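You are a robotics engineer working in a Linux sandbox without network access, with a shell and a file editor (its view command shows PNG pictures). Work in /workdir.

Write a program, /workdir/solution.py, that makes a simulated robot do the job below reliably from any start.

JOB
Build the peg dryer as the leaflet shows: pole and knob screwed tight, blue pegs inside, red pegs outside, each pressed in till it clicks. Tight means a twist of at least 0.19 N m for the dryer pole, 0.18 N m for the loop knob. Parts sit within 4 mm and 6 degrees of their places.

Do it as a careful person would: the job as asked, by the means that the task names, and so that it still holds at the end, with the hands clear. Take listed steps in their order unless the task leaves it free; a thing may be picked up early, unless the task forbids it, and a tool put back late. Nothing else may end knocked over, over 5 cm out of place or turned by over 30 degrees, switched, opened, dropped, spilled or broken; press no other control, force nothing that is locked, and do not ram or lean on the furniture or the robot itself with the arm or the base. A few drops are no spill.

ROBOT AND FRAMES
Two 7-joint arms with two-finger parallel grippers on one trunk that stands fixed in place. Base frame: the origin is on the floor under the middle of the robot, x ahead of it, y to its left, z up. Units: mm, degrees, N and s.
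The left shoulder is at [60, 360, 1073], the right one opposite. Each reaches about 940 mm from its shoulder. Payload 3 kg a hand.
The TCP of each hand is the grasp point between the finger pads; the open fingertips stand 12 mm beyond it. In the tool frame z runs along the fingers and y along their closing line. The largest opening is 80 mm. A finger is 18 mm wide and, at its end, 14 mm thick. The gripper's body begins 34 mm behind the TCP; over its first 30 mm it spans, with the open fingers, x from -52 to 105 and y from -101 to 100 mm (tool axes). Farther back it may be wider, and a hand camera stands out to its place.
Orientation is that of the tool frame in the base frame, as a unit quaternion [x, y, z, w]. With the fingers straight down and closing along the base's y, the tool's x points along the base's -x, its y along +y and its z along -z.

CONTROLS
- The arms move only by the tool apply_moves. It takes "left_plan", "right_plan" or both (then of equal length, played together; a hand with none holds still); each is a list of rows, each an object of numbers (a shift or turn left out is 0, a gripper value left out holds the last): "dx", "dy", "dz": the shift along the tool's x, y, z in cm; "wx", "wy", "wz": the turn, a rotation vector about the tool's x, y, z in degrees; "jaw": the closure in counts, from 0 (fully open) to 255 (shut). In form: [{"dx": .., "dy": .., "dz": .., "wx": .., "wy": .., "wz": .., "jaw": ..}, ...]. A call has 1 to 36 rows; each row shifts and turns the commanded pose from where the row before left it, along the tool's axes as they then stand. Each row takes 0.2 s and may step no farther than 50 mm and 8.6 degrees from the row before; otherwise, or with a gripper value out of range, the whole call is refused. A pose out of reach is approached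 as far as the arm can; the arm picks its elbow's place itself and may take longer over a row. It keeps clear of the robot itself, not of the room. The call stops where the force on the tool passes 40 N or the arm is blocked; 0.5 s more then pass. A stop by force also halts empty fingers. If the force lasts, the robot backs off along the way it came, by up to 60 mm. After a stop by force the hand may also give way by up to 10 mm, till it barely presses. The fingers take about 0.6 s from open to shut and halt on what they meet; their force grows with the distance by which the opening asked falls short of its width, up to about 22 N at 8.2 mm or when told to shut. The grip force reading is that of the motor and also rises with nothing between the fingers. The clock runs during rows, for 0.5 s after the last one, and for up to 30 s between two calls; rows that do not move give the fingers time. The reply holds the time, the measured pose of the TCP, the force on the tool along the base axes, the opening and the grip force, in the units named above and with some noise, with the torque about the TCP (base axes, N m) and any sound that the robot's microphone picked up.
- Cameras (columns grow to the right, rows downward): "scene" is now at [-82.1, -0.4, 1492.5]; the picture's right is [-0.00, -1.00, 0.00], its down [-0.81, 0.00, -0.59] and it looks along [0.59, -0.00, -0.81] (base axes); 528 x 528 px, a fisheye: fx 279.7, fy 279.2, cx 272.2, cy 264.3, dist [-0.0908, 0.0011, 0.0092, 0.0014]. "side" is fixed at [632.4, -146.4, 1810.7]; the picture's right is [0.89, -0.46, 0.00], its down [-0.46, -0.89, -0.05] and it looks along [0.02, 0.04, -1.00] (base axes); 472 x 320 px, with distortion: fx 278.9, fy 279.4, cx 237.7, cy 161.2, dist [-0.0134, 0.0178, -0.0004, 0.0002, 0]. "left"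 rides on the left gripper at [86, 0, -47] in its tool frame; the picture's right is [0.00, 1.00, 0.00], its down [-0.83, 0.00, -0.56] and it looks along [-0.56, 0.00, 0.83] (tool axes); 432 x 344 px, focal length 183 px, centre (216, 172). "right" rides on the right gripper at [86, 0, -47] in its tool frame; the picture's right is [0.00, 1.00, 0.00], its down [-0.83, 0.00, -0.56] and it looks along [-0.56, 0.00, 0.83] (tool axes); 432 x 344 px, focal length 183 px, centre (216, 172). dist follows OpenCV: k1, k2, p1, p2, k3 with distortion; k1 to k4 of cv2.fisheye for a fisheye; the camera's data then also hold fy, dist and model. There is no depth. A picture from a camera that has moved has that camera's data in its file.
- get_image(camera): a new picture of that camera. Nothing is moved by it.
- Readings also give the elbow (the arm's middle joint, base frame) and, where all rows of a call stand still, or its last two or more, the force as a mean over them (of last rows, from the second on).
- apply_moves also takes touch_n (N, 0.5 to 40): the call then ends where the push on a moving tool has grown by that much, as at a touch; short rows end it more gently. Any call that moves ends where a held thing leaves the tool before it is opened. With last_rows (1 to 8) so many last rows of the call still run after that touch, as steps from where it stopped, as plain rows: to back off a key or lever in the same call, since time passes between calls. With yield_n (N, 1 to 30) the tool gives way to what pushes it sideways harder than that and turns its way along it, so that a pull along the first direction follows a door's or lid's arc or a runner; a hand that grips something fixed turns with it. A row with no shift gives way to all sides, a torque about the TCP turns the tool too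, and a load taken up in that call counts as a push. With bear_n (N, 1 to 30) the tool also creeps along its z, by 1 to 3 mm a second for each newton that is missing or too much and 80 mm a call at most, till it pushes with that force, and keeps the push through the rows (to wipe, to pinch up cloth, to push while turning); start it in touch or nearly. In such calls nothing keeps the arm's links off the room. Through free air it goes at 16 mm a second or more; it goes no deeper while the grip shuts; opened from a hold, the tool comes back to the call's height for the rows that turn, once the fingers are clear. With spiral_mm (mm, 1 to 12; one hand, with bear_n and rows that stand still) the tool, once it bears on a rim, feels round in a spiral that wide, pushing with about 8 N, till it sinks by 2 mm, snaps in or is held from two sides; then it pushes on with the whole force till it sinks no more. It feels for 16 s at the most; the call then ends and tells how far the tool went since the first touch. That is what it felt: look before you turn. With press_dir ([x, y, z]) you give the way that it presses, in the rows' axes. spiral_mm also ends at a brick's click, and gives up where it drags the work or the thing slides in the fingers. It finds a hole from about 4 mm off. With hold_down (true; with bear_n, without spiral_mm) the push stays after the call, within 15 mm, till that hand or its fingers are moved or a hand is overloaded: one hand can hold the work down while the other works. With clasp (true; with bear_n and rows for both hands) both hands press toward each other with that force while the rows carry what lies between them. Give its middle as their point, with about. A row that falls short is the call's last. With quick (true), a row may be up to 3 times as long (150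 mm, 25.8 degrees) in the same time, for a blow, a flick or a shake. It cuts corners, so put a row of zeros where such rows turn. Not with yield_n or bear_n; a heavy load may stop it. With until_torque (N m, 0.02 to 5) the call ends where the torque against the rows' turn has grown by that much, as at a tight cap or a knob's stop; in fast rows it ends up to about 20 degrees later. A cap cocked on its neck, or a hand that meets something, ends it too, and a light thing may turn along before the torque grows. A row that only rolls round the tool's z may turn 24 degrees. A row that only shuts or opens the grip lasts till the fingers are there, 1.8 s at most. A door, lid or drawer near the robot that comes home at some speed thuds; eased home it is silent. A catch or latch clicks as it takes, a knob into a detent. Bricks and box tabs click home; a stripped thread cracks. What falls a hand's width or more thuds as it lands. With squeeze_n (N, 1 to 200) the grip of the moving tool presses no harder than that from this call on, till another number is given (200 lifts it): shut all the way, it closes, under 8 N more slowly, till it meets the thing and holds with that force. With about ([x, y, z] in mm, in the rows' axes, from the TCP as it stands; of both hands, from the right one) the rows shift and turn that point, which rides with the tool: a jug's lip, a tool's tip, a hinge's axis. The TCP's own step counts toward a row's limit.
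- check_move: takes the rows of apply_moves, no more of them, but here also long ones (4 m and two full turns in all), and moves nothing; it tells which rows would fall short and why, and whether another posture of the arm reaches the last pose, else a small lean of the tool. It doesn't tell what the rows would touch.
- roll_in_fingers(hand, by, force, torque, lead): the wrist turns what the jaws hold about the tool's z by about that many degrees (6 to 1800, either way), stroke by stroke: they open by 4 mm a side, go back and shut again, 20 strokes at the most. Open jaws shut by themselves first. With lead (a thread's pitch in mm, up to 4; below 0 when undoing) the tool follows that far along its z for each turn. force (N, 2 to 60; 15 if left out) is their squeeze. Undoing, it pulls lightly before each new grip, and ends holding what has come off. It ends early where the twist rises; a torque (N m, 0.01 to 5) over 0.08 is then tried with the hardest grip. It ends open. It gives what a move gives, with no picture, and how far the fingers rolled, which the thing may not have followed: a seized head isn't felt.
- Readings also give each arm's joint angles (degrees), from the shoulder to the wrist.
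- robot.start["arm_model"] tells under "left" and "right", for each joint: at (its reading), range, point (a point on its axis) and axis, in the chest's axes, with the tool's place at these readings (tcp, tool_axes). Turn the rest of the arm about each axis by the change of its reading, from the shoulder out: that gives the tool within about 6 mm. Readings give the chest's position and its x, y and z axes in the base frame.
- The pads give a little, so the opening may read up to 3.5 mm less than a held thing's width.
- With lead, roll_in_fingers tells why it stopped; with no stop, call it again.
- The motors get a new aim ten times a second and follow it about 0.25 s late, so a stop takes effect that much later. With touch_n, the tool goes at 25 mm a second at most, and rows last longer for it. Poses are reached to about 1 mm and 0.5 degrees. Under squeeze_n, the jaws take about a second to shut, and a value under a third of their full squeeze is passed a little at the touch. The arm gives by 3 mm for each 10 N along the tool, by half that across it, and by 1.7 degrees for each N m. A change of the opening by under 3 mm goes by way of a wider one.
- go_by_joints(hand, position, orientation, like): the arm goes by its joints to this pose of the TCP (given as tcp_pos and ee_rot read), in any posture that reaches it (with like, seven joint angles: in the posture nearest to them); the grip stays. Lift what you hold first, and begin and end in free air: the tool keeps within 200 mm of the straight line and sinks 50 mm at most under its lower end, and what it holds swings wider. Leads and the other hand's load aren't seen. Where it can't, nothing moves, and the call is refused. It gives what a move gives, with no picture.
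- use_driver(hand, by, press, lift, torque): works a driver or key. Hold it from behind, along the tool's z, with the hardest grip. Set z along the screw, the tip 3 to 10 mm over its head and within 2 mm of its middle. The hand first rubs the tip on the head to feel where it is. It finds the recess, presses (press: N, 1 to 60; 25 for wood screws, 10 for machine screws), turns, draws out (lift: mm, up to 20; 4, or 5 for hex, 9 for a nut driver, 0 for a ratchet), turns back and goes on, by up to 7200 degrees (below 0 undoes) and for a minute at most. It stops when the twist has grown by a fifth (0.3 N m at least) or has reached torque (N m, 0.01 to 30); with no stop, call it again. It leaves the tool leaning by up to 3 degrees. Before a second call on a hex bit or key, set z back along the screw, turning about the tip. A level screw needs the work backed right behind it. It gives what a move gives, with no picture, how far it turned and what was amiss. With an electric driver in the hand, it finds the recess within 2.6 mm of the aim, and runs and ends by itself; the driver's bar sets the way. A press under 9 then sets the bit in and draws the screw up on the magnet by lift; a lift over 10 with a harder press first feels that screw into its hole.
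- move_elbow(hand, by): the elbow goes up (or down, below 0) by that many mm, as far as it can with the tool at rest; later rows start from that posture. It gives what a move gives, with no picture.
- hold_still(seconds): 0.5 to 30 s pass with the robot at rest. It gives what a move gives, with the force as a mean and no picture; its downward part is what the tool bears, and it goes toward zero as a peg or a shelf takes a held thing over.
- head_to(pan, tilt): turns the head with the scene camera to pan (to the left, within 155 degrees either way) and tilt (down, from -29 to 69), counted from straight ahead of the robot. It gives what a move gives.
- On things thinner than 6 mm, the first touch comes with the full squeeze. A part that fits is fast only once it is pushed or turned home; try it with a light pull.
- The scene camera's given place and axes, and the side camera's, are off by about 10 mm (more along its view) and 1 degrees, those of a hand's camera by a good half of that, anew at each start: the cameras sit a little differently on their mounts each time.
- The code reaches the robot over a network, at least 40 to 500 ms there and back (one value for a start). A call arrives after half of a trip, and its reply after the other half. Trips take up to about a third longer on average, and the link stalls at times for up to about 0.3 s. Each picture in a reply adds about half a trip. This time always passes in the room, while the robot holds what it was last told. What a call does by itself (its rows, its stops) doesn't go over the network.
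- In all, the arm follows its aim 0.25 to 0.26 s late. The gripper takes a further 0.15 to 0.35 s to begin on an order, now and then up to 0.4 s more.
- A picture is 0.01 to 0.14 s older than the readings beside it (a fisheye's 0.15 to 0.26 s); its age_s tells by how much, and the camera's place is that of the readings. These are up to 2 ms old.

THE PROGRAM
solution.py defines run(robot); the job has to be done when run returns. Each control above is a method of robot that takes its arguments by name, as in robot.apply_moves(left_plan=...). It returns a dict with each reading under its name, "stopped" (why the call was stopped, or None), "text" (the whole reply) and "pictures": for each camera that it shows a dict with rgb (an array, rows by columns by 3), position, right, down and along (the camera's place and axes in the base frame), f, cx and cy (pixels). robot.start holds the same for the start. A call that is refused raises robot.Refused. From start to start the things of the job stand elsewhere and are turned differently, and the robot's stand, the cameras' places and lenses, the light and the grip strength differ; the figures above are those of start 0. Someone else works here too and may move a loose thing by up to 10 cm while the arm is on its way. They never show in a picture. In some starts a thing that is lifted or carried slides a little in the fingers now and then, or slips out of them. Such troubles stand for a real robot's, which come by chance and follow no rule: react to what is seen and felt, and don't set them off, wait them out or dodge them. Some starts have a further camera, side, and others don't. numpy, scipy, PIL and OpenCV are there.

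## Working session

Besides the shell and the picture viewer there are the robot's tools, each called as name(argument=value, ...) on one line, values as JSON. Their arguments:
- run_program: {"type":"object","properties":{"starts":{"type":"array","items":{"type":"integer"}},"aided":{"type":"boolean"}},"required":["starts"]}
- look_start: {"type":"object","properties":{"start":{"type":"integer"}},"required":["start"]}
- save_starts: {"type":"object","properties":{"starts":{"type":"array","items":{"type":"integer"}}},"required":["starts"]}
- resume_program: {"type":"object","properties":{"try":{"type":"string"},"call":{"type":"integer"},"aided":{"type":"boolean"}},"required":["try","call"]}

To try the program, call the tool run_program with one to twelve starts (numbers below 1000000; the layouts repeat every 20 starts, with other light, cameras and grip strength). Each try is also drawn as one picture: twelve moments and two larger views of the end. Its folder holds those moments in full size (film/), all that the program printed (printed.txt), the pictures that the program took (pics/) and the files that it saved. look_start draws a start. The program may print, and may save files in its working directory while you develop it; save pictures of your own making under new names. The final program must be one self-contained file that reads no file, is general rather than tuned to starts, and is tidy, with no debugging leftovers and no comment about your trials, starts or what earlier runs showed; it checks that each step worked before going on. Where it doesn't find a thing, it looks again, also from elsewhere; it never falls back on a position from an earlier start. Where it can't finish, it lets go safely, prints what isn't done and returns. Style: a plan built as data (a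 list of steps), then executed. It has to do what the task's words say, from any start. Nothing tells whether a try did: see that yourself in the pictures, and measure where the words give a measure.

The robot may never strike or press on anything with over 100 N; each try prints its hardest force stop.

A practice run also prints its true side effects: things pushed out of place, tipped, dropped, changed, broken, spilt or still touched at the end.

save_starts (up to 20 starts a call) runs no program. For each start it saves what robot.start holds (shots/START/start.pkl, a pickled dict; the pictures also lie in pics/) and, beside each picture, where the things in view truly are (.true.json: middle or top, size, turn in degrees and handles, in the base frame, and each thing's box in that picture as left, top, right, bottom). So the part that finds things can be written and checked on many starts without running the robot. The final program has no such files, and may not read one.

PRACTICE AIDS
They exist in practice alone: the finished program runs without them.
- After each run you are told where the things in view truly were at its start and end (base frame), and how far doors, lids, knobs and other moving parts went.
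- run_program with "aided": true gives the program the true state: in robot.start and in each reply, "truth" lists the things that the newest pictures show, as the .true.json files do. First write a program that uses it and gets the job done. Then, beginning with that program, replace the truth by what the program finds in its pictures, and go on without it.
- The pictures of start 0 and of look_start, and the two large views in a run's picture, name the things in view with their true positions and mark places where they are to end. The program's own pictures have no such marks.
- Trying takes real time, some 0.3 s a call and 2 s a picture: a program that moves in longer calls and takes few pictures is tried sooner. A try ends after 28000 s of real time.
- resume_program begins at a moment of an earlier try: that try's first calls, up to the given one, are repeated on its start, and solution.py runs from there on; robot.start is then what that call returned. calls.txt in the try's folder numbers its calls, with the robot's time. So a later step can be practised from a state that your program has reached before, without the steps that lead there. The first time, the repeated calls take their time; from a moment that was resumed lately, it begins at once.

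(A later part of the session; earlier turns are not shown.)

```bash
cd /workdir; cat src/b_vision.py
```

```text
# ----------------------------------------------------------------------------------------
# Vision

TILE = 60
Sighting = namedtuple("Sighting", "view body points pixels normals sides weights")


class View:
    """A picture of a hand camera, with the bodies that rode on the hand at that moment."""

    def __init__(self, hand, picture, nominal, riders):
        self.hand, self.nominal, self.riders = hand, nominal, riders
        self.focal, self.centre = picture["f"], np.array([picture["cx"], picture["cy"]]) - 0.5
        self.rgb = cv2.GaussianBlur(np.asarray(picture["rgb"], np.float32), (0, 0), 0.6)
        self.size = np.array(self.rgb.shape[1::-1])
        red, green, blue = cv2.split(self.rgb)
        total, least, most = red + green + blue + 24, self.rgb.min(2) + 8, self.rgb.max(2) + 8
        self.colours = {"teal": np.maximum(green - red, 0) / total / 0.12,
                        "red": np.maximum(red - 2 * green + np.minimum(blue, red / 2), 0) / total / 0.16,
                        "blue": np.maximum(blue - green, 0) / total / 0.10,
                        "white": (np.log(least) + least / most) / 0.35}

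    @property
    def pose(self):
        return self.nominal @ self.hand.mount

    def project(self, points):
        local = moved(inv(self.pose), points)
        return local[..., :2] / np.maximum(local[..., 2:], 1.0) * self.focal + self.centre

    def rays(self, pixels):
        return np.c_[(pixels - self.centre) / self.focal, np.ones(len(pixels))] @ self.pose[:3, :3].T

    def inside(self, pixels, margin=3):
        return ((pixels > margin) & (pixels < self.size - 1 - margin)).all(-1)

    def sample(self, image, pixels):
        pixels = pixels.astype(np.float32)
        return cv2.remap(image, pixels[..., 0], pixels[..., 1], cv2.INTER_LINEAR, borderMode=cv2.BORDER_REPLICATE)

    def edges(self, body, others):
        """The body's visible edge points; for each, a step of one pixel across the edge, and
        whether that step leads out of the body's outline (1), into it (-1) or neither (0)."""
        eye = place_of(self.pose)
        local_eye = moved(inv(body.pose), eye[None])[0]
        rows = np.vstack([solid.edges(local_eye) for solid in body.shape.solids])
        points, along = moved(body.pose, rows[:, :3]), rows[:, 3:] @ body.pose[:3, :3].T
        keep = self.inside(self.project(points)) & ~body.hides(eye, points)
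        points, along = points[keep], along[keep]
        across = np.cross(along, points - eye)
        across /= norm(across, axis=1)[:, None] + 1e-9
        across *= ((points - eye) @ self.pose[:3, 2])[:, None] / self.focal
        keep = np.ones(len(points), bool)
        for other in [*others, *self.riders]:
            if other is not body:
                for side in (-2, 2) if other.kind == "gripper" else (0,):
                    keep &= ~other.hides(eye, points + side * across)
        points, across = points[keep], across[keep]
        sides = body.hides(eye, points - 1.5 * across, True).astype(int) - body.hides(eye, points + 1.5 * across, True)
        return points, across, sides

    def scores(self, body, others, moves, width, by_colour=True):
        """How well the picture shows the body after each of the moves (up to 1), judged by the contrast
        width mm to both sides of its edges: in its own colour along the outline, or in any colour."""
        points, across, sides = self.edges(body, others)
        if by_colour:
            points, across = points[sides != 0], (across * sides[:, None])[sides != 0]
        if len(points) < 10:
            return np.zeros(len(moves))
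        across = across * np.maximum(1.3, width / norm(across, axis=1))[:, None]
        every = len(points) // (60 if by_colour else 120) + 1
        inner, outer = (self.project(moved(moves, (points + s * across)[::every])) for s in (-1, 1))
        if by_colour:
            image = self.colours[body.shape.colour]
            contrast = np.clip(self.sample(image, inner) - self.sample(image, outer), -1, 1)
        else:
            a, b = self.sample(self.rgb, inner), self.sample(self.rgb, outer)
            contrast = np.tanh(norm(a - b, axis=2) / (0.1 * (a + b).mean(2) + 12))
        return (contrast * self.inside(inner)).mean(1)

    def shows(self, body, others):
        """The share of the body that is in the picture and not behind the hand or another part."""
        points, eye = body.points[::4], place_of(self.pose)
        seen = self.inside(self.project(points))
        for other in [other for other in others if other.shape.colour] + self.riders:
            if other is not body:
                seen &= ~other.hides(eye, points)
        return seen.mean()

    def sight(self, body, others, reach):
        """Finds the body's edges in the picture, up to reach pixels from where they should be."""
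        points, across, sides = self.edges(body, others)
        if not len(points):
            return None
        pixels = self.project(points)
        along = self.project(points + np.cross(across, self.rays(pixels))) - pixels
        normals = np.c_[-along[:, 1], along[:, 0]] / (norm(along, axis=1)[:, None] + 1e-9)
        normals *= np.sign((normals * (self.project(points + across) - pixels)).sum(1))[:, None]
        offsets = steps(reach + 1, 0.25)
        profile = self.sample(self.rgb, pixels[:, None] + offsets[:, None] * normals[:, None])
        slope, offsets = norm(profile[:, 4:] - profile[:, :-4], axis=2), offsets[2:-2]
        left, middle, right = slope[:, :-2], slope[:, 1:-1], slope[:, 2:]
        peaks = middle * (middle >= left) * (middle > right) * np.exp(-0.5 * (offsets[1:-1] / reach) ** 2)
        best = np.arange(len(points)), peaks.argmax(1)
        left, middle, right = left[best], middle[best], right[best]
        found = offsets[1:-1][best[1]] + 0.125 * (left - right) / np.minimum(left - 2 * middle + right, -1e-6)
        weights = np.clip((middle - 3) / 12, 0, 1) * (peaks[best] > 0)
        return Sighting(self, body, moved(inv(body.pose), points),
                        pixels + np.where(weights > 0, found, 0)[:, None] * normals, normals, sides, weights)


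def misses(sighting):
    """How far each edge point of the model lies from the edge in the picture, in pixels."""
    view, body = sighting.view, sighting.body
    return ((view.project(moved(body.pose, sighting.points)) - sighting.pixels) * sighting.normals).sum(1)


class Freedom:
    """A way in which bodies may move together: the spreads of three shifts and three turns along the
    frame's axes.  Without bodies it stands for the camera on its mount."""

    def __init__(self, bodies, frame, spread):
        self.bodies, self.frame, self.spread = bodies, frame, np.maximum(spread, 1e-3)
        self.used = np.zeros(6)

    def slopes(self, sighting, points, pull):
        if self.bodies and sighting.body not in self.bodies:
            return np.zeros((len(points), 6))
        frame, sign = (self.frame, 1) if self.bodies else (sighting.view.pose, -1)
        axes = frame[:3, :3]
        return sign * np.hstack([pull @ axes, np.radians(np.cross(points - place_of(frame), pull) @ axes)])

    def take(self, step, hand):
        self.used += step
        motion = shift(*step[:3]) @ turn(*step[3:])
        for body in self.bodies:
            body.pose = about(self.frame, motion) @ body.pose
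        if not self.bodies:
            hand.mount = hand.mount @ motion

    def scan(self, views, others, rows, width, by_colour=True, judges=None):
        """Takes the row of shifts and turns after which the pictures show the bodies best, and returns its score."""
        moves = about(self.frame, motions(rows))
        scores = np.mean([view.scores(body, others, moves, width, by_colour)
                          for view in views for body in judges or self.bodies], 0)
        best = np.argmax(scores - 0.01 * norm((self.used + rows) / self.spread, axis=1))
        self.take(rows[best], views[0].hand)
        return scores[best]


def adjust(sightings, freedoms, scale):
    """Robust least squares that lays the models' edges on the sighted ones.  Each outline may
    also look a little swollen or shrunk."""
    count = 6 * len(freedoms)
    stiffness = np.r_[np.concatenate([f.spread for f in freedoms]), np.full(len(sightings), 0.2)] ** -2.0
    for _ in range(3):
        matrix = np.diag(stiffness)
        gradient = stiffness * np.r_[np.concatenate([f.used for f in freedoms]), np.zeros(len(sightings))]
        for index, seen in enumerate(sightings):
            camera, points = seen.view.pose, moved(seen.body.pose, seen.points)
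            local = moved(inv(camera), points)
            pull = np.c_[seen.normals, -(seen.normals * local[:, :2]).sum(1) / local[:, 2]]
            pull = (pull * seen.view.focal / local[:, 2:]) @ camera[:3, :3].T
            slopes = np.zeros((len(points), len(stiffness)))
            slopes[:, :count] = np.hstack([f.slopes(seen, points, pull) for f in freedoms])
            slopes[:, count + index] = seen.sides
            error = misses(seen)
            weighted = slopes.T * seen.weights / (1 + (error / scale) ** 2) / 0.7 ** 2
            matrix += weighted @ slopes
            gradient += weighted @ error
        step = -np.linalg.solve(matrix, gradient)
        for index, freedom in enumerate(freedoms):
            freedom.take(step[6 * index:6 * index + 6], sightings[0].view.hand)


def fit(views, bodies, freedoms, others, reaches=(3, 2, 1.5, 1.25)):
    """Refines the bodies' poses.  Returns, for each body, the share of its outline that the pictures bear out."""
    sightings = []
    for reach in reaches:
        sightings = [view.sight(body, others, reach) for view in views for body in bodies]
        sightings = [seen for seen in sightings if seen]
        if sightings:
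            adjust(sightings, freedoms, reach / 3)
    support = {}
    for body in bodies:
        borne = [((np.abs(misses(s)) < 0.8) & (s.weights > 0.1))[s.sides != 0] for s in sightings if s.body is body]
        support[body] = sum(b.sum() for b in borne) / max(12, sum(len(b) for b in borne))
    return support


def sight_frame(view, point):
    """A frame at the point whose z runs along the line of sight."""
    ray = moved(inv(view.pose), point[None])[0]
    axis = np.cross([0, 0, 1], ray / norm(ray))
    frame = view.pose @ turn(*np.degrees(axis * np.arcsin(norm(axis)) / (norm(axis) + 1e-9)))
    frame[:3, 3] = point
    return frame


def fit_mount(views, bodies, others):
    """Finds how the camera sits on its hand, from pictures of bodies that stand on one table.
    Returns by how much that table is higher than was thought."""
    sightings, rows = [], grid(steps(20, 2), steps(20, 2), steps(16, 8))
    for view, body in itertools.product(views, bodies):
        if view.shows(body, others) > 0.6 * max(v.shows(body, others) for v in views):
            home = body.pose
            Freedom([body], sight_frame(view, body.middle), [10] * 6).scan([view], others, rows, 2)
            if fit([view], [body], [Freedom([body], body.pose, [3, 3, 3, 0, 0, 3])], others)[body] > 0.55:
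                sightings.append(view.sight(body, others, 1.5))
            body.pose = home
    if len({seen.view for seen in sightings}) < 4:
        raise Trouble("too few good pictures to adjust the camera")
    table = Freedom(bodies, np.eye(4), [0, 0, 20, 0, 0, 0])
    freedoms = [Freedom([], None, [8, 8, 8, 1, 1, 1]), table]
    freedoms += [Freedom([b], b.pose, [20, 20, 0.2, 0, 0, 10 * (b.shape.period > 0)]) for b in bodies]
    for scale in (10, 3, 1):
        adjust(sightings, freedoms, scale)
    if np.median(list(fit(views, bodies, freedoms, others, (2, 1.5, 1.25)).values())) < 0.55:
        raise Trouble("the pictures don't agree on how the camera sits")
    return table.used[2]


def search(views, kind, rests, spots, others):
    """Bodies of a kind that the pictures show near the spots, with their scores, best first.
    A rest is a pose in which such a body may lie at the origin, and the turn after which that repeats."""
    shape, guesses = SHAPES[kind], []
    patch = grid(steps(40, 5), steps(40, 5))[:, :3]
    for view, (rest, period), spot in itertools.product(views, rests, spots):
        pixels = view.project(patch + [*spot, moved(rest, shape.middle[None])[0, 2]])
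        tint = view.sample(view.colours[shape.colour], pixels[None])[0][view.inside(pixels)]
        if len(tint) > 30 and np.ptp(tint) > 0.9:
            rows = grid(steps(TILE / 2, 5), steps(TILE / 2, 5), wz=steps(18 * (period > 0), 9))
            for yaw in np.arange(0, max(period, 1), 45):
                body = Body(kind, shift(*spot) @ turn(z=yaw) @ rest)
                score = Freedom([body], shift(*spot), [100] * 6).scan([view], others, rows, 4)
                if score > 0.35 and not overlaps(body, others):
                    guesses.append((score, body, period))
    found = []
    for _, body, period in sorted(guesses, key=lambda guess: -guess[0])[:40]:
        shares = np.array([view.shows(body, others) for view in views])
        showing = [view for view, share in zip(views, shares) if share >= 0.7 * shares.max()]
        frame = shift(*body.middle)
        Freedom([body], frame, [10] * 6).scan(
            showing, others, grid(steps(6, 1.5), steps(6, 1.5), wz=steps(6 * (period > 0), 2)), 2)
        score = np.mean([Freedom([body.copy()], frame, [10] * 6).scan([view], others, grid(steps(3, 1), steps(3, 1)), 1.5)
                         for view in showing])
        found.append((score * min(1, shares.max() / 0.6), body))
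    return sorted(found, key=lambda item: -item[0])


def overlaps(body, others):
    """Whether the body would stand where one of the other parts does."""
    return any(other.shape.colour and norm(other.middle - body.middle) < other.shape.radius + body.shape.radius
               and min(a.distance(moved(b.pose, b.shape.core)).min() for a, b in ((body, other), (other, body))) < -1
               for other in others)
```

```bash
cd /workdir; cat src/c_hand.py
```

```text
# ----------------------------------------------------------------------------------------
# Arms

CAMERA = shift(85.8, 0, -47.45) @ turn(y=-34.2) @ turn(z=90)
ROW_KEYS = ("dx", "dy", "dz", "wx", "wy", "wz")
STRETCH = 713
WRIST_TURN = 156


class Hand:
    """One arm with its gripper and camera.  aim is the commanded pose and pose the measured one;
    load is the part in the fingers and hold its pose in the tool frame."""

    def __init__(self, robot, side):
        self.robot, self.side, self.sign = robot, side, 1 if side == "left" else -1
        self.shoulder = np.array(robot.start["chest position"]) + [60, 360 * self.sign, 0]
        self.mount, self.load, self.hold, self.gripped = np.eye(4), None, None, None
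        self.read(robot.start)
        self.aim = self.pose
        self.offset = place_of(self.pose @ CAMERA) - robot.start["pictures"][side]["position"]

    def read(self, reply):
        self.pose = shift(*reply[self.side + "_tcp_pos"])
        self.pose[:3, :3] = Rotation.from_quat(reply[self.side + "_ee_rot"]).as_matrix()
        self.force, self.torque = (np.array(reply[self.side + key]) for key in ("_ft_force", "_torque"))
        self.width, self.text = reply[self.side + "_width"], reply["text"]
        if self.load:
            self.load.pose = self.pose @ self.hold

    def look(self):
        picture = self.robot.get_image(camera=self.side)["pictures"][self.side]
        self.offset += 0.15 * np.clip(place_of(self.pose @ CAMERA) - picture["position"] - self.offset, -0.5, 0.5)
        nominal = shift(*(picture["position"] + self.offset))
        axes = np.array([picture[key] for key in ("right", "down", "along")]).T
        nominal[:3, :3] = Rotation.from_matrix(axes).as_matrix()
        tool = nominal @ inv(CAMERA)
        riders = [Body("gripper", tool, gripper_shape(round(self.width)))]
        return View(self, picture, nominal, riders + ([self.load.copy(tool @ self.hold)] if self.load else []))

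    def bearing(self, point):
        return np.degrees(np.arctan2(point[1] - self.shoulder[1], point[0] - self.shoulder[0]))

    def split(self, pose):
        """The tool's lean as a rotation vector, its yaw, and that yaw as counted from the wrist's middle."""
        upright = pose @ turn(y=180)
        middle = self.bearing(place_of(pose) - 207 * pose[:3, 2]) - 45 * self.sign
        twist = wrap(yaw_of(upright) - middle)
        return rotvec(upright @ turn(z=-middle - twist)), middle + twist, twist

    def wrist(self, pose):
        axis = pose[:3, 2]
        flange = place_of(pose) - 207 * axis
        back = self.shoulder - flange
        back -= axis * (back @ axis)
        return flange + 88 * back / norm(back)

    def slack(self, pose):
        """What the arm has to spare at the pose: mm of stretch, or degrees of a wrist joint."""
        forearm = self.wrist(pose) - self.shoulder
        bend = np.degrees(np.arccos(forearm @ pose[:3, 2] / norm(forearm)))
        return min(STRETCH - norm(forearm), norm(forearm) - 300, WRIST_TURN - abs(self.split(pose)[2]), bend - 35)

    def between(self, start, end, pace):
        (lean, yaw, _), (last_lean, last_yaw, _) = self.split(start), self.split(end)
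        way = place_of(end) - place_of(start)
        count = int(max(norm(way) / pace, np.hypot(last_yaw - yaw, norm(last_lean - lean)) / 7.8)) + 1
        return [shift(*(place_of(start) + part * way)) @ turn(*(lean + part * (last_lean - lean)))
                @ down(yaw + part * (last_yaw - yaw)) for part in np.arange(1, count + 1) / count]

    def play(self, rows, end, **options):
        """Sends the rows, which lead to the pose end.  Returns whether a touch or a torque ended them early."""
        start = self.aim
        reply = self.robot.apply_moves(**{self.side + "_plan": rows}, **options)
        self.read(reply)
        stopped, miss = reply["stopped"] or "", place_of(self.pose) - place_of(end)
        if "row's line" in stopped:
            way = place_of(end) - place_of(start)
            self.aim = shift(*(way * (miss @ way) / (way @ way + 1e-9))) @ end
        elif stopped or "out of reach" in self.text:
            self.aim = self.pose
        else:
            self.aim = shift(*(0.25 * miss * (norm(self.force) < 2.5))) @ end
        if "left the tool" in stopped:
            self.load = None
            raise Trouble("the part slipped out of the fingers")
        if stopped and "asked" not in stopped:
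            raise Trouble(stopped)
        if "out of reach" in self.text and norm(miss) > 4:
            raise Trouble("a pose was out of reach")
        return bool(stopped)

    def move(self, *goals, pace=40, width=None, rest=0, **options):
        """Straight moves through the goals, pace mm a row (one number, or one for each goal)."""
        poses = [self.aim]
        for goal, length in zip(goals, np.broadcast_to(pace, len(goals))):
            poses += self.between(poses[-1], goal, length)
        poses += poses[-1:] * rest
        relative = [inv(a) @ b for a, b in zip(poses, poses[1:])]
        rows = [dict(zip(ROW_KEYS, np.r_[place_of(step) / 10, rotvec(step)].tolist())) for step in relative]
        if width is not None:
            rows[0]["jaw"] = jaw_for(width)
        for first in range(0, len(rows), 36):
            if self.play(rows[first:first + 36], poses[min(first + 36, len(rows))], **options):
                return True
        return False

    def settle(self, goal):
        """Goes to a nearby pose and makes up for what the arm is still off by."""
        for _ in range(3):
            self.move(goal, pace=8, rest=1)
            if norm(place_of(self.pose) - place_of(goal)) < 0.6:
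                break

    def roll(self, angle, pitch=0.0, **options):
        """Turns about the tool's axis, clockwise from above, and follows a thread of that pitch."""
        count = int(abs(angle) / 20) + 1
        rows = [{"wz": angle / count, "dz": pitch * angle / 3600 / count}] * count
        return self.play(rows, self.aim @ turn(z=angle) @ shift(z=pitch * angle / 360), **options)

    def fingers(self, width):
        self.play([{"jaw": jaw_for(width)}], self.aim)

    def twist(self, readings):
        """The mean torque against a clockwise turn."""
        total = 0.0
        for _ in range(readings):
            self.play([{"dx": 0.0}], self.aim)
            total += self.torque[2]
        return total / readings


def jaw_for(width):
    return int(round(255 * (1 - width / 80)))


class Clutter:
    """What a hand has to keep off: points on the bodies' edges, and the table."""

    def __init__(self, hand, bodies, table, width, loaded=True):
        self.hand, self.table = hand, table
        points = np.vstack([np.zeros((1, 3))] + [body.points for body in bodies])
        self.points = points[np.unique(np.round(points / 5), axis=0, return_index=True)[1]]
        self.riders = [Body("gripper", np.eye(4), gripper_shape(round(width)))]
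        if loaded and hand.load:
            self.riders.append(hand.load.copy(hand.hold))

    def gap(self, pose, below=30.0):
        """The room round hand, load and forearm, up to 30 mm.  What lies more than below mm under them is left out."""
        wrist, gaps = self.hand.wrist(pose), [30.0]
        for rider in self.riders:
            body = rider.copy(pose @ rider.pose)
            lowest = body.points[:, 2].min()
            near = self.points[self.points[:, 2] > lowest - below]
            near = near[norm(near - body.middle, axis=1) < body.shape.radius + 30]
            gaps += [body.distance(near).min()] if len(near) else []
            gaps += [lowest - self.table] if lowest - self.table < below else []
        high = self.points[self.points[:, 2] > wrist[2] - 95]
        if len(high):
            back = (self.hand.shoulder - wrist) / norm(self.hand.shoulder - wrist)
            along = np.clip((high - wrist) @ back, -60, 250)
            gaps.append(norm(high - wrist - along[:, None] * back, axis=1).min() - 62)
        return min(gaps)

    def cost(self, poses):
        """How awkward the poses are to work at; infinite if they are out of reach or touch something."""
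        slack = min(self.hand.slack(pose) for pose in poses)
        gap = min(self.gap(pose, below=0.5) for pose in poses) if slack > 0 else 0
        return 0.5 * max(0, 20 - slack) + 2 * max(0, 15 - gap) if gap > 1.5 else np.inf

    def route(self, goal):
        """The shortest of some simple ways to the goal that stays clear and within reach, as a list of poses."""
        hand, start = self.hand, self.hand.aim
        margin = min(16, self.gap(start) - 1, self.gap(goal) - 1)
        least_slack = min(-2, hand.slack(start) - 2)
        home = (hand.shoulder - place_of(goal)) * [1, 1, 0]
        ways = []
        for rise, fall, pull in itertools.product(range(0, 300, 30), range(0, 300, 30), (0, 90, 180)):
            first, last = shift(z=rise) @ start, shift(z=fall) @ goal
            halfway = hand.between(first, last, 20) if pull else []
            way = [first] * (rise > 0) + [shift(*(pull * home / norm(home))) @ p for p in halfway[len(halfway) // 2:][:1]]
            way += [last] * (fall > 0) + [goal]
            corners = np.array([place_of(pose) for pose in [start] + way])
            if corners[:, 2].max() < self.table + 380:
                ways.append((norm(np.diff(corners, axis=0), axis=1).sum(), way))
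        legs = {}

        def is_clear(a, b):
            key = a.tobytes() + b.tobytes()
            if key not in legs:
                poses = hand.between(a, b, 14)
                poses = poses[2::3] + poses[1::3] + poses[::3]
                legs[key] = all(hand.slack(pose) > least_slack and self.gap(pose) > margin for pose in poses)
            return legs[key]

        for _, way in sorted(ways, key=lambda item: item[0]):
            if all(is_clear(a, b) for a, b in zip([start] + way, way)):
                return way
        raise Trouble("there is no clear way")
```

```bash
cd /workdir; sed -n 1,420p src/d_job.py
```

```text
# ----------------------------------------------------------------------------------------
# The job

TABLE_HEIGHT = 750
WORK_SPOT = np.array([660, -30])
STANDOFF = 60
TIGHT, TIGHT_ENOUGH = 0.29, 0.22
RACK_HEIGHT = 62

# Height of the fingertips on the upright part, its width there, the opening to take it with, how far to lift it,
# and how high above the table it waits.
Grip = namedtuple("Grip", "tips width opening lift stand")
GRIPS = {
    "foot": Grip(15.5, 28, 48, 8, 0),
    "dish": Grip(4.5, 3.5, 26, 30, 0),
    "pole": Grip(153, 12, 34, 35, 8),
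    "hub": Grip(14, 56, 80, 30, 0),
    "arm": Grip(18.5, 22, 38, 35, 3),
    "disc": Grip(1.5, 54, 78, 30, 0),
    "knob": Grip(3, 30, 50, 30, 0),
    "blue peg": Grip(55.5, 20, 34, 74, 8),
    "red peg": Grip(55.5, 20, 34, 74, 8),
}

# A part's place: the part it goes on, the pose of the opening in that part's frame, how far the new part's
# origin ends below that opening, how far above its end it begins to go in, and how far above its end it may stop.
Seat = namedtuple("Seat", "name kind onto mouth depth entry play pitch", defaults=[0])

# Sideways tries, along and across the camera's direction, where a part catches on the way in.
NUDGES = [(0, 0), (0.8, 0), (-0.8, 0), (0, 0.7), (0, -0.7), (1.7, 0), (-1.7, 0), (1, 1), (-1, -1), (1, -1), (-1, 1),
          (2.6, 0), (-2.6, 0), (0, 1.6), (0, -1.6)]


def styles(kind):
    """The ways to grip an upright part, as a cost and a tool pose in the part's frame."""
    leans = (0,) if kind in ("pole", "knob", "arm") else (0, 15, 30)
    spots = {"dish": [(0, 68.2), (0, -68.2)], "arm": [(18, 0)]}.get(kind, [(0, 0)])
    return [(0.8 * lean, shift(*spot, GRIPS[kind].tips + 12 * np.cos(np.radians(lean)) + 9 * np.sin(np.radians(lean)))
             @ down(0, lean)) for lean in leans for spot in spots]


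def spins(period):
    return [turn(z=angle) for angle in range(0, 360, period or 15)]


def viewpoint(target, yaw, pitch, distance):
    """The tool pose from which the camera looks straight at the target."""
    return shift(*target) @ down(yaw, pitch) @ shift(*-place_of(CAMERA @ shift(z=distance)))


class Job:
    def __init__(self, robot):
        self.hands = {side: Hand(robot, side) for side in ("left", "right")}
        self.hand = None
        self.table, self.tables = TABLE_HEIGHT, {}
        self.loose, self.fixtures, self.built = [], [], {}
        self.tight = set()

    @property
    def bodies(self):
        return self.loose + self.fixtures + list(self.built.values())

    # Getting about

    def clutter(self, width, without=(), loaded=True):
        return Clutter(self.hand, [b for b in self.bodies if b not in without], self.table, width, loaded)

    def travel(self, goal, width=None):
        way = self.clutter(max(self.hand.width, width or 0)).route(goal)
        self.hand.move(*way, width=width, rest=2)

    def park(self, hand):
        return shift(470, 400 * hand.sign, self.table + 300) @ down(0)

    def begin(self):
        for hand in self.hands.values():
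            rest = self.park(hand)
            hand.move(shift(z=max(0, rest[2, 3] - hand.aim[2, 3])) @ hand.aim, rest, width=80)

    def take_over(self, side):
        """Parks the other hand.  Each arm has its own idea of the table's height."""
        if self.hand is not self.hands[side]:
            if self.hand:
                self.travel(self.park(self.hand))
            self.hand = self.hands[side]
            self.raise_table(self.tables.get(side, self.table) - self.table)

    def raise_table(self, rise):
        self.table += rise
        for body in self.bodies:
            body.pose = shift(z=rise) @ body.pose

    def look_round(self, target, stations):
        """Pictures of the target from those stations (wrist turn, pitch, distance, sideways shift) that can be reached."""
        hand, views = self.hand, []
        clutter = self.clutter(80)
        for twist, pitch, distance, aside in stations:
            yaw = hand.bearing(target) - hand.sign * (45 + twist)
            poses = [viewpoint(target, yaw, pitch, distance + more) @ shift(y=aside) for more in (0, 30, 60, 90)]
            poses = [pose for pose in poses if hand.slack(pose) > 3 and clutter.gap(pose) > 20]
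            if poses:
                self.travel(poses[0], 80)
                views.append(hand.look())
        return views

    # Finding the parts

    def overview(self, stations):
        views = []
        for x, y, height, yaw in stations:
            self.travel(shift(x, y * self.hand.sign, self.table + height) @ down(yaw * self.hand.sign, 8), 80)
            views.append(self.hand.look())
        return views

    def spots(self, near=None, reach=150):
        spots = [np.array(spot) for spot in itertools.product(range(540, 961, TILE), range(-600, 601, TILE))]
        return [spot for spot in spots if norm(spot - self.hand.shoulder[:2]) < 880
                and (near is None or norm(spot - near[:2]) < reach)]

    def find(self, views, kind, count, spots):
        """Adds up to count parts of a kind to the known ones, and returns those."""
        shape, others, found = SHAPES[kind], self.bodies, []
        rest = shift(-shape.middle[0], 0, self.table + GRIPS[kind].stand)
        if "peg" in kind:
            others = others + [Body("rack", shift(750, 0, self.table), Shape([box(500, 1300, (0, RACK_HEIGHT))]))]
        for score, body in search(views, kind, [(rest, min(shape.period, 180))], spots, others):
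            if len(found) < count and score > 0.6 and not overlaps(body, self.bodies):
                if kind == "arm":
                    self.tell_ends(views, body)
                found.append(body)
                self.loose.append(body)
        return found

    def tell_ends(self, views, arm):
        """An arm's outline is nearly the same either way round; its holes tell which way it lies."""
        rivals = [arm.copy(), arm.copy(about(shift(*arm.middle), turn(z=180)) @ arm.pose)]
        rows, others = grid(steps(3, 1), steps(3, 1), wz=steps(2, 1)), [b for b in self.bodies if b is not arm]
        scores = [sum(Freedom([rival.copy()], shift(*arm.middle), [10] * 6).scan([view], others, rows, 1, False)
                      for view in views) for rival in rivals]
        arm.pose = rivals[int(np.argmax(scores))].pose

    def survey(self, wanted, marks):
        """Finds this hand's parts, then adjusts its camera on them."""
        self.loose = [part for part in self.loose if part.kind not in wanted]
        for stations in ([(540, 170, 280, 0), (540, 340, 280, 0)], [(620, 90, 260, 25), (620, 400, 260, -25)],
                         [(600, -20, 290, 0), (680, 250, 280, 0)]):
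            views = self.overview(stations)
            for kind, count in wanted.items():
                count -= sum(part.kind == kind for part in self.loose)
                if count:
                    self.find(views, kind, count, self.spots())
            parts = [part for part in self.loose if part.kind in wanted]
            if len(parts) == sum(wanted.values()):
                break
        else:
            raise Trouble("not all parts are to be seen")
        self.place_rack()
        target = np.mean([part.middle + [0, 0, part.shape.height / 2] for part in parts if part.kind in marks], 0)
        views += self.look_round(target, [(-125, 0, 160, 0), (-45, 25, 180, 50), (-45, -22, 180, -50),
                                          (40, 15, 150, 0), (40, 0, 230, 70), (130, 0, 160, 0)])
        rise = fit_mount(views, parts, self.bodies)
        for body in self.bodies:
            if body not in parts:
                body.pose = shift(z=rise) @ body.pose
        self.table = self.tables[self.hand.side] = self.table + rise
        self.place_rack()

    def place_rack(self):
        heads = np.float32([part.middle[:2] for part in self.loose if "peg" in part.kind])
        if len(heads):
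            centre, (length, width), yaw = cv2.minAreaRect(heads)
            shape = Shape([box(length + 44, width + 44, (0, RACK_HEIGHT))])
            self.fixtures = [Body("rack", shift(*centre, self.table) @ turn(z=yaw), shape)]

    def locate(self, part, view, reach):
        """Measures a loose part anew.  If it is gone, it is looked for nearby and the step starts afresh."""
        others, home, turning = self.bodies, part.pose, part.shape.period > 0
        results = []
        for span, bonus in ((0, 0.05), (reach, 0)):
            part.pose = home
            freedom = Freedom([part], shift(*part.middle), [5, 5, 0.2, 0, 0, 5 * turning])
            freedom.scan([view], others, grid(steps(span, 1.5), steps(span, 1.5), wz=steps(span * turning, 1.5)), 1.5)
            support = fit([view], [part], [freedom], others)[part]
            score = freedom.scan([view], others, grid(), 1.5)
            results.append((support + score + bonus, min(support, score), part.pose))
        _, quality, part.pose = max(results, key=lambda result: result[0])
        if quality > 0.45:
            return norm(place_of(part.pose) - place_of(home))
        self.loose.remove(part)
        self.find([view], part.kind, 1, self.spots(place_of(home)))
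        raise Trouble("the %s is no longer where it was" % part.kind)

    def next_part(self, kind):
        """The loose part of that kind which is nearest to the work, looked for again if none is known."""
        for stations in ([], [(540, 170, 280, 0), (540, 340, 280, 0)], [(620, 90, 290, 25), (620, 400, 260, -25)]):
            if stations:
                self.find(self.overview(stations), kind, 1, self.spots())
            parts = [part for part in self.loose if part.kind == kind]
            if parts:
                return min(parts, key=lambda part: norm(part.middle[:2] - WORK_SPOT))
        raise Trouble("no %s is to be seen" % kind)

    # Watching the dryer and the part in the fingers

    def track_dryer(self, views, rise=0.05):
        """Measures all that is built so far.  Hub and arms have play until the knob is tight."""
        built, others = self.built, self.bodies
        everything = list(built.values())
        base = built.get("dish", built["foot"])
        whole = Freedom(everything, built["foot"].pose, [1.5, 1.5, rise, 0, 0, 0])
        if any(view.shows(base, others) > 0.15 for view in views):
            if whole.scan(views, others, grid(steps(9, 1.5), steps(9, 1.5)), 1.5, judges=[base]) < 0.35:
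                self.refind_dryer(views, base)
        freedoms, give = [whole], 0.15 if "knob" in self.tight else 1
        freedoms += [Freedom([b], b.pose, [0.5, 0.5, 0.2, 0, 0, 0]) for b in everything if b.kind in ("foot", "dish")]
        if "hub" in built:
            hub = built["hub"]
            cross = Freedom([b for b in everything if b.kind not in ("foot", "dish", "pole")], shift(*hub.middle),
                            [0.3, 0.3, 0.1, 2 * give, 2 * give, 6])
            judges = [b for b in everything if b.kind in ("hub", "arm")]
            cross.scan(views, others, grid(wz=steps(24, 0.75)), 1.5, judges=judges)
            freedoms.append(cross)
        for name, body in built.items():
            if body.kind == "arm":
                pegs = [built[seat.name] for seat in SEATS.values() if seat.onto == name and seat.name in built]
                arm = Freedom([body] + pegs, body.pose @ shift(z=17), [0.3, 0.3, 0.2, 1.5 * give, 3 * give, 1.5])
                arm.scan(views, others, grid(wy=steps(8 * give, 1), wz=steps(3, 1)), 1, False, [body])
                freedoms.append(arm)
            elif body.kind in ("disc", "knob"):
                freedoms.append(Freedom([body], body.pose, [0.3, 0.3, 0.5, 0.5, 0.5, 0]))
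        fit(views, [b for b in everything if b.kind != "knob" and "peg" not in b.kind], freedoms, others)
        self.table += whole.used[2]

    def refind_dryer(self, views, base):
        others = [body for body in self.bodies if body not in self.built.values()]
        found = search(views, base.kind, [(shift(z=base.pose[2, 3]), 0)], self.spots(base.middle), others)
        if not found or found[0][0] < 0.4:
            raise Trouble("the dryer is not to be seen")
        way = shift(*(found[0][1].middle - base.middle)[:2])
        for body in self.built.values():
            body.pose = way @ body.pose
        raise Trouble("the dryer has moved")

    def study(self):
        """Measures the dryer from several sides, with the hand that is to work on it."""
        top = max(body.points[:, 2].max() for body in self.built.values())
        target = [*self.built["foot"].middle[:2], top - 50]
        views = self.look_round(target, [(-90, 0, 190, 0), (0, 10, 190, 0), (100, 0, 190, 0)])
        if len(views) < 2:
            raise Trouble("the dryer can't be looked at")
        self.track_dryer(views, rise=1)
        self.track_dryer(views, rise=1)

    def check_load(self, view):
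        """Measures the part in the fingers, which may have slid since it was gripped."""
        hand, (gripper, part), others = self.hand, view.riders, self.bodies
        part.pose = gripper.pose @ hand.gripped
        before = view.project(part.points)
        freedom = Freedom([part], gripper.pose, [3, 0.4, 3, 1, 4, 1])
        freedom.scan([view], others, grid(x=steps(10, 1), z=steps(12, 1), wy=steps(15, 1.5)), 0.8, False)
        slid = np.median(norm(view.project(part.points) - before, axis=1)[view.inside(before)]) > 2.5
        if not slid:
            part.pose = gripper.pose @ hand.gripped
            freedom = Freedom([part], gripper.pose, [0.4, 0.3, 0.4, 0.5, 0.7, 0.5])
        support = fit([view], [part], [freedom], others)[part]
        if support < 0.35 or hand.width < GRIPS[part.kind].width - 4.5:
            raise Trouble("the %s is not properly in the fingers" % part.kind)
        hand.hold = inv(gripper.pose) @ part.pose
        if slid:
            hand.gripped = hand.hold

    # Handling the parts

    def seat_pose(self, seat):
        """Where the part is to end, upright."""
        if not seat.onto:
            return self.work_spot()
        mouth = self.built[seat.onto].pose @ seat.mouth
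        yaw = self.hands["right"].bearing(place_of(mouth)) - 48 if seat.kind == "hub" else yaw_of(mouth)
        return shift(*place_of(mouth)) @ turn(z=yaw) @ shift(z=-seat.depth)

    def work_spot(self):
        """A free place for the foot where both arms reach all round the dryer."""
        points = np.vstack([body.points[:, :2] for body in self.bodies if body.kind != "foot"])
        spots = WORK_SPOT + grid(np.arange(0, 60, 5), steps(80, 5))[:, :2]
        costs = [norm(spot - WORK_SPOT) + 10 * max(0, 96 - norm(points - spot, axis=1).min()) for spot in spots]
        return shift(*spots[np.argmin(costs)], self.table)

    def best_spin(self, seat, hold, yaw, without=()):
        """The cost of the best way to turn the held part at its seat, and that turn."""
        hand, pose = self.hand, self.seat_pose(seat)
        clutter, options = self.clutter(GRIPS[seat.kind].opening, without, loaded=False), []
        for spin in spins(0 if seat.pitch else SHAPES[seat.kind].period):
            tool = pose @ spin @ inv(hold)
            _, tool_yaw, twist = hand.split(tool)
            cost = clutter.cost([tool, shift(z=seat.entry + 28) @ tool])
            options.append((cost + (-twist / 10 if seat.pitch else abs(tool_yaw - yaw) / 25), spin))
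        return min(options, key=lambda option: option[0])

    def best_grasp(self, part, grasps):
        """The cost of the best of the grasps, given in the part's frame, and that grasp."""
        clutter, yaw = self.clutter(GRIPS[part.kind].opening, [part]), self.hand.split(self.hand.aim)[1]
        costs = [clutter.cost([part.pose @ grasp @ shift(z=-back) for back in (0, STANDOFF / 2, STANDOFF)])
                 + abs(self.hand.split(part.pose @ grasp)[1] - yaw) / 25 for grasp in grasps]
        return min(costs), grasps[int(np.argmin(costs))]

    def plan_grasp(self, part, seat):
        options = []
        for cost, style in styles(part.kind):
            if not options or cost < min(option[0] for option in options):
                taking, grasp = self.best_grasp(part, [spin @ style for spin in spins(part.shape.period)])
                if np.isfinite(taking):
                    yaw = self.hand.split(part.pose @ grasp)[1]
                    options.append((cost + taking + self.best_spin(seat, inv(grasp), yaw, [part])[0], grasp))
        options = [option for option in options if np.isfinite(option[0])]
        return min(options, key=lambda option: option[0])[1] if options else None

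    def pick(self, part, grasp, opening, lift):
        hand = self.hand
        self.travel(part.pose @ grasp @ shift(z=-STANDOFF), opening)
        if self.locate(part, hand.look(), 15) > 3:
            self.travel(part.pose @ grasp @ shift(z=-STANDOFF))
            self.locate(part, hand.look(), 6)
        goal = part.pose @ grasp
        if hand.move(goal @ shift(z=-5), goal, pace=(5, 2), rest=1, touch_n=5):
            short = norm(place_of(hand.pose) - place_of(goal))
            hand.move(hand.aim @ shift(z=-1 if short < 4 else -STANDOFF + short), pace=10, rest=1)
            if short >= 4:
                raise Trouble("the fingers met something on the way to the %s" % part.kind)
        self.locate(part, hand.look(), 6)
        off = place_of(inv(hand.pose) @ part.pose @ grasp)
        if norm(off[:2]) > 1.5:
            hand.settle(hand.aim @ shift(*off[:2]))
        hand.fingers(0)
        if not -4.5 < hand.width - GRIPS[part.kind].width < 3:
            raise Trouble("the fingers missed the %s" % part.kind)
        off = inv(hand.pose) @ part.pose @ grasp
        hand.hold = hand.gripped = shift(off[0, 3], 0, off[2, 3]) @ turn(y=rotvec(off)[1]) @ inv(grasp)
        hand.load = part
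        self.loose.remove(part)
        hand.move(shift(z=6) @ hand.aim, shift(z=lift) @ hand.aim, pace=(3, 12), rest=2)
        self.check_load(hand.look())

    def let_go(self, opening):
        hand = self.hand
        hand.load = None
        hand.fingers(opening)
        hand.move(hand.aim @ shift(z=-STANDOFF), pace=15, rest=2)

    def set_down(self, pose, opening):
        """Puts the held part back among the loose ones, at that pose."""
        hand, part = self.hand, self.hand.load
        tool = pose @ inv(hand.hold)
        self.travel(shift(z=10) @ tool)
        hand.move(shift(z=-5) @ tool, pace=2.5, touch_n=3)
        part.pose = pose
        self.loose.append(part)
        self.let_go(opening)

    def draw_nearer(self, part):
        """Takes an arm that lies too far off with a leaning hand, and lays it down nearer."""
        cost, grasp = self.best_grasp(part, [shift(50, 0, 27) @ turn(x=lean) @ down(0) for lean in (-16, 16)])
        if part.kind != "arm" or not np.isfinite(cost):
            raise Trouble("there is no way to grip the %s" % part.kind)
        side = np.sign(part.pose[:3, 1] @ (self.hand.shoulder - part.middle))
        pose = part.pose @ shift(y=side * 70)
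        self.pick(part, grasp, 44, 10)
        self.set_down(pose, 44)

    def bring(self, seat):
        """Carries the held part to just above its seat, looking at both.  Returns the tool's pose at the seat."""
        hand, views = self.hand, []
        cost, spin = self.best_spin(seat, hand.hold, hand.split(hand.aim)[1])
        if not np.isfinite(cost):
            raise Trouble("there is no way to bring the %s to its place" % seat.name)
        for height in (28, 6) if seat.onto else (8,):
            above = shift(z=seat.entry + height) @ self.seat_pose(seat) @ spin @ inv(hand.hold)
            if not views:
                self.travel(above)
            elif hand.move(above, pace=5, rest=2, touch_n=4):
                raise Trouble("the %s met something above its place" % seat.name)
            views.append(hand.look())
            self.check_load(views[-1])
            if seat.onto:
                self.track_dryer(views)
        return self.seat_pose(seat) @ spin @ inv(hand.hold)

    def lower(self, seat, tool):
        """Lowers the held part into its seat by touch, trying a little aside where it catches."""
        hand, height = self.hand, seat.entry + 2
        ahead = turn(z=hand.split(tool)[1])[:3, :2]
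        for nudge in NUDGES:
            goal = shift(*(ahead @ nudge)) @ tool
            hand.settle(shift(z=height + 1.5) @ goal)
            touched = hand.move(shift(z=-5) @ goal, pace=3, touch_n=5)
            height = hand.pose[2, 3] - tool[2, 3]
            if not touched:
                raise Trouble("the %s met nothing at its place" % seat.name)
            if height < seat.play:
                return
        raise Trouble("the %s does not go in" % seat.name)

    def click(self, seat):
        hand = self.hand
        for force in (12, 20, None):
            if "snap" in hand.text or "click" in hand.text:
                return
            if force:
                hand.move(shift(z=-9) @ hand.aim, pace=1, touch_n=force)
        raise Trouble("the %s did not click" % seat.name)

    def start_thread(self, seat):
        """Gives the held part a first turn about its own axis, and tries with a light pull whether it holds."""
        hand = self.hand
        axis, sweep = shift(*hand.load.middle), min(270, hand.split(hand.aim)[2] + 145)
        hand.move(*[shift(z=-seat.pitch * angle / 360) @ about(axis, turn(z=-angle)) @ hand.aim
                    for angle in np.arange(7.5, sweep + 1, 7.5)])
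        rest = hand.aim
        if not hand.move(shift(z=5) @ rest, pace=0.8, touch_n=3):
            raise Trouble("the thread of the %s did not take" % seat.name)
```

```bash
cd /workdir; sed -n '421,$p' src/d_job.py
```

```text
        hand.move(rest, pace=2)

    def run_down(self, seat, height):
        """Screws the part, which stands that high above its seat, down stroke by stroke until it resists."""
        hand, grip = self.hand, GRIPS[seat.kind]
        for _ in range(int(height / seat.pitch * 360 / 290) + 3):
            hand.fingers(grip.width + 16)
            hand.roll(hand.split(hand.aim)[2] - 145)
            place = place_of(self.seat_pose(seat)) + [0, 0, max(height, 0) + grip.tips + 12]
            hand.settle(shift(*place) @ down(hand.split(hand.aim)[1]))
            hand.fingers(0)
            if hand.roll(290, seat.pitch, until_torque=0.08):
                break
            height -= seat.pitch * 290 / 360

    def check_seated(self, seat, views):
        """Whether the pictures show the part, and at its proper height."""
        body = self.built[seat.name]
        others = [other for other in self.bodies if other is not body]
        freedom = Freedom([body.copy()], body.pose, [1, 1, 5, 1, 1, 30])
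        rows = grid(z=np.arange(-2, 12, 0.5), wz=steps(90 * (seat.kind == "knob"), 10))
        score = freedom.scan(views, others, rows, 0.8, False)
        if seat.kind == "knob":
            body.pose = body.pose @ turn(z=freedom.used[5])
        return score > 0.45 and freedom.used[2] < 3

    def install(self, name):
        hand, seat = self.hand, SEATS[name]
        grip = GRIPS[seat.kind]
        if name not in self.built:
            while not hand.load:
                part = self.next_part(seat.kind)
                grasp = self.plan_grasp(part, seat)
                if grasp is None:
                    self.draw_nearer(part)
                else:
                    self.pick(part, grasp, grip.opening, grip.lift)
            part, tool = hand.load, self.bring(seat)
            self.lower(seat, tool)
            if "peg" in seat.kind:
                self.click(seat)
            if seat.pitch:
                self.start_thread(seat)
            height = part.pose[2, 3] - self.seat_pose(seat)[2, 3]
            part.pose = self.seat_pose(seat) @ turn(z=0 if seat.kind in ("hub", "arm") else yaw_of(part.pose))
            self.built[name], hand.load = part, None
            if seat.pitch:
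                self.run_down(seat, height)
            self.let_go(grip.opening)
        views = [hand.look()]
        self.track_dryer(views)
        if not self.check_seated(seat, views):
            print("the %s may not be seated" % name)

    def tighten(self, name, height, width, lean, sweep):
        """Grips a screwed part at that height, leaning as given, and turns it until the torque says it is tight."""
        hand, body, opening = self.hand, self.built[name], width + 22
        axis, clutter = body.pose @ turn(z=-yaw_of(body.pose)), self.clutter(opening)
        options = []
        for spin in spins(0):
            tool = axis @ spin @ shift(z=height) @ down(0, lean)
            turned = [about(axis, turn(z=-angle)) @ tool for angle in np.arange(0, sweep + 1, 15)]
            if all(abs(hand.split(a)[2] - hand.split(b)[2]) < 90 for a, b in zip(turned, turned[1:])):
                cost = clutter.cost(turned + [pose @ shift(z=-STANDOFF) for pose in (turned[0], turned[-1])])
                options.append((cost + abs(hand.split(tool)[2] + 60 * hand.sign - sweep / 2) / 20, tool))
        cost, tool = min(options, key=lambda option: option[0])
        if not np.isfinite(cost):
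            raise Trouble("there is no way to grip the %s for tightening" % name)
        self.travel(tool @ shift(z=-STANDOFF), opening)
        if hand.move(tool, pace=5, touch_n=5):
            raise Trouble("the fingers met something on the way to the %s" % name)
        for _ in range(8):
            hand.settle(tool)
            torque, turned = self.wrench(axis, width, sweep)
            hand.fingers(opening)
            if torque > TIGHT_ENOUGH:
                self.tight.add(name)
                print("%s tightened with %.2f N m" % (name, torque))
                return self.let_go(opening)
            hand.move(*[about(axis, turn(z=-angle)) @ tool for angle in np.arange(turned, 0, -7)], tool)
        raise Trouble("the %s does not get tight" % name)

    def wrench(self, axis, width, sweep):
        """Grips and turns clockwise in small steps.  Returns the greatest torque and how far it turned."""
        hand = self.hand
        zero = hand.twist(4)
        hand.fingers(0)
        if abs(hand.width - width) > 4.5:
            raise Trouble("the fingers missed the part to tighten")
        torque, most, turned = 0.0, 0.0, 0.0
        while turned < sweep and most < TIGHT:
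            angle = np.clip((TIGHT - torque) / 0.03, 2, 7)
            hand.move(about(axis, turn(z=-angle)) @ hand.aim)
            turned, torque = turned + angle, hand.torque[2] - zero
            if torque > TIGHT_ENOUGH - 0.02:
                torque = hand.twist(3) - zero
                most = max(most, torque)
        return most, turned

    def back_off(self):
        """After a trouble: up and away from whatever the hand was at."""
        hand = self.hand
        if not hand.load:
            hand.fingers(min(80, hand.width + 14))
        way = shift(z=30) @ hand.aim if hand.load else hand.aim @ shift(z=-30)
        if hand.slack(way) > 0:
            hand.move(way, pace=10)

    def finish(self):
        self.travel(self.park(self.hand))


# ----------------------------------------------------------------------------------------
# The plan

ARMS = {"arm 1": 0, "arm 2": 180, "arm 3": 90, "arm 4": 270}
SEATS = {seat.name: seat for seat in [
    Seat("foot", "foot", None, None, 0, 0, 3),
    Seat("dish", "dish", "foot", shift(z=14), 0, 22, 3),
    Seat("pole", "pole", "foot", shift(z=22), 0, 14, 9, pitch=1.5),
    Seat("hub", "hub", "pole", shift(z=182), 42, 57, 3),
    *[Seat(name, "arm", "hub", turn(z=angle) @ shift(18, 0, 22), 17, 17, 4) for name, angle in ARMS.items()],
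    Seat("disc", "disc", "pole", shift(z=182), 8, 23, 2.5),
    Seat("knob", "knob", "pole", shift(z=183), 0, 14, 10, pitch=1.25),
    *[Seat("%s on %s" % (kind, name), kind, name, shift(along, 0, 29), 54, 54, 5)
      for kind, along in (("blue peg", 55), ("red peg", 101)) for name in ARMS],
]}

Step = namedtuple("Step", "title hand action details")
PLAN = [
    Step("find the parts on the left", "left", Job.survey,
         dict(wanted={"hub": 1, "disc": 1, "arm": 4, "knob": 1}, marks=("hub", "disc"))),
    Step("find the parts on the right", "right", Job.survey,
         dict(wanted={"foot": 1, "dish": 1, "blue peg": 4, "red peg": 4, "pole": 1}, marks=("blue peg", "red peg"))),
    Step("stand the foot within reach", "right", Job.install, dict(name="foot")),
    Step("lay the dish on the foot", "right", Job.install, dict(name="dish")),
    Step("screw the pole on", "right", Job.install, dict(name="pole")),
    Step("tighten the pole", "right", Job.tighten, dict(name="pole", height=138, width=36, lean=60, sweep=45)),
    Step("measure the pole", "left", Job.study, {}),
    Step("put the hub on", "left", Job.install, dict(name="hub")),
    *[Step("put %s in" % name, "left", Job.install, dict(name=name)) for name in ARMS],
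    Step("lay the disc on", "left", Job.install, dict(name="disc")),
    Step("screw the knob on", "left", Job.install, dict(name="knob")),
    Step("tighten the knob", "left", Job.tighten, dict(name="knob", height=15, width=30, lean=0, sweep=150)),
    Step("measure the arms", "right", Job.study, {}),
    *[Step("press in the " + name, "right", Job.install, dict(name=name)) for name in SEATS if "peg" in name],
    Step("take the hands away", "right", Job.finish, {}),
]
ATTEMPTS = 5


def attempt(job, robot, step):
    for _ in range(ATTEMPTS):
        try:
            job.take_over(step.hand)
            step.action(job, **step.details)
            return True
        except (Trouble, robot.Refused) as trouble:
            print("%s: %s" % (step.title, trouble))
            try:
                job.back_off()
            except (Trouble, robot.Refused):
                pass
    return False


def run(robot):
    job = Job(robot)
    job.begin()
    for index, step in enumerate(PLAN):
        if not attempt(job, robot, step):
            print("Not done:", "; ".join(step.title for step in PLAN[index:]))
            return
        print("done:", step.title)
```

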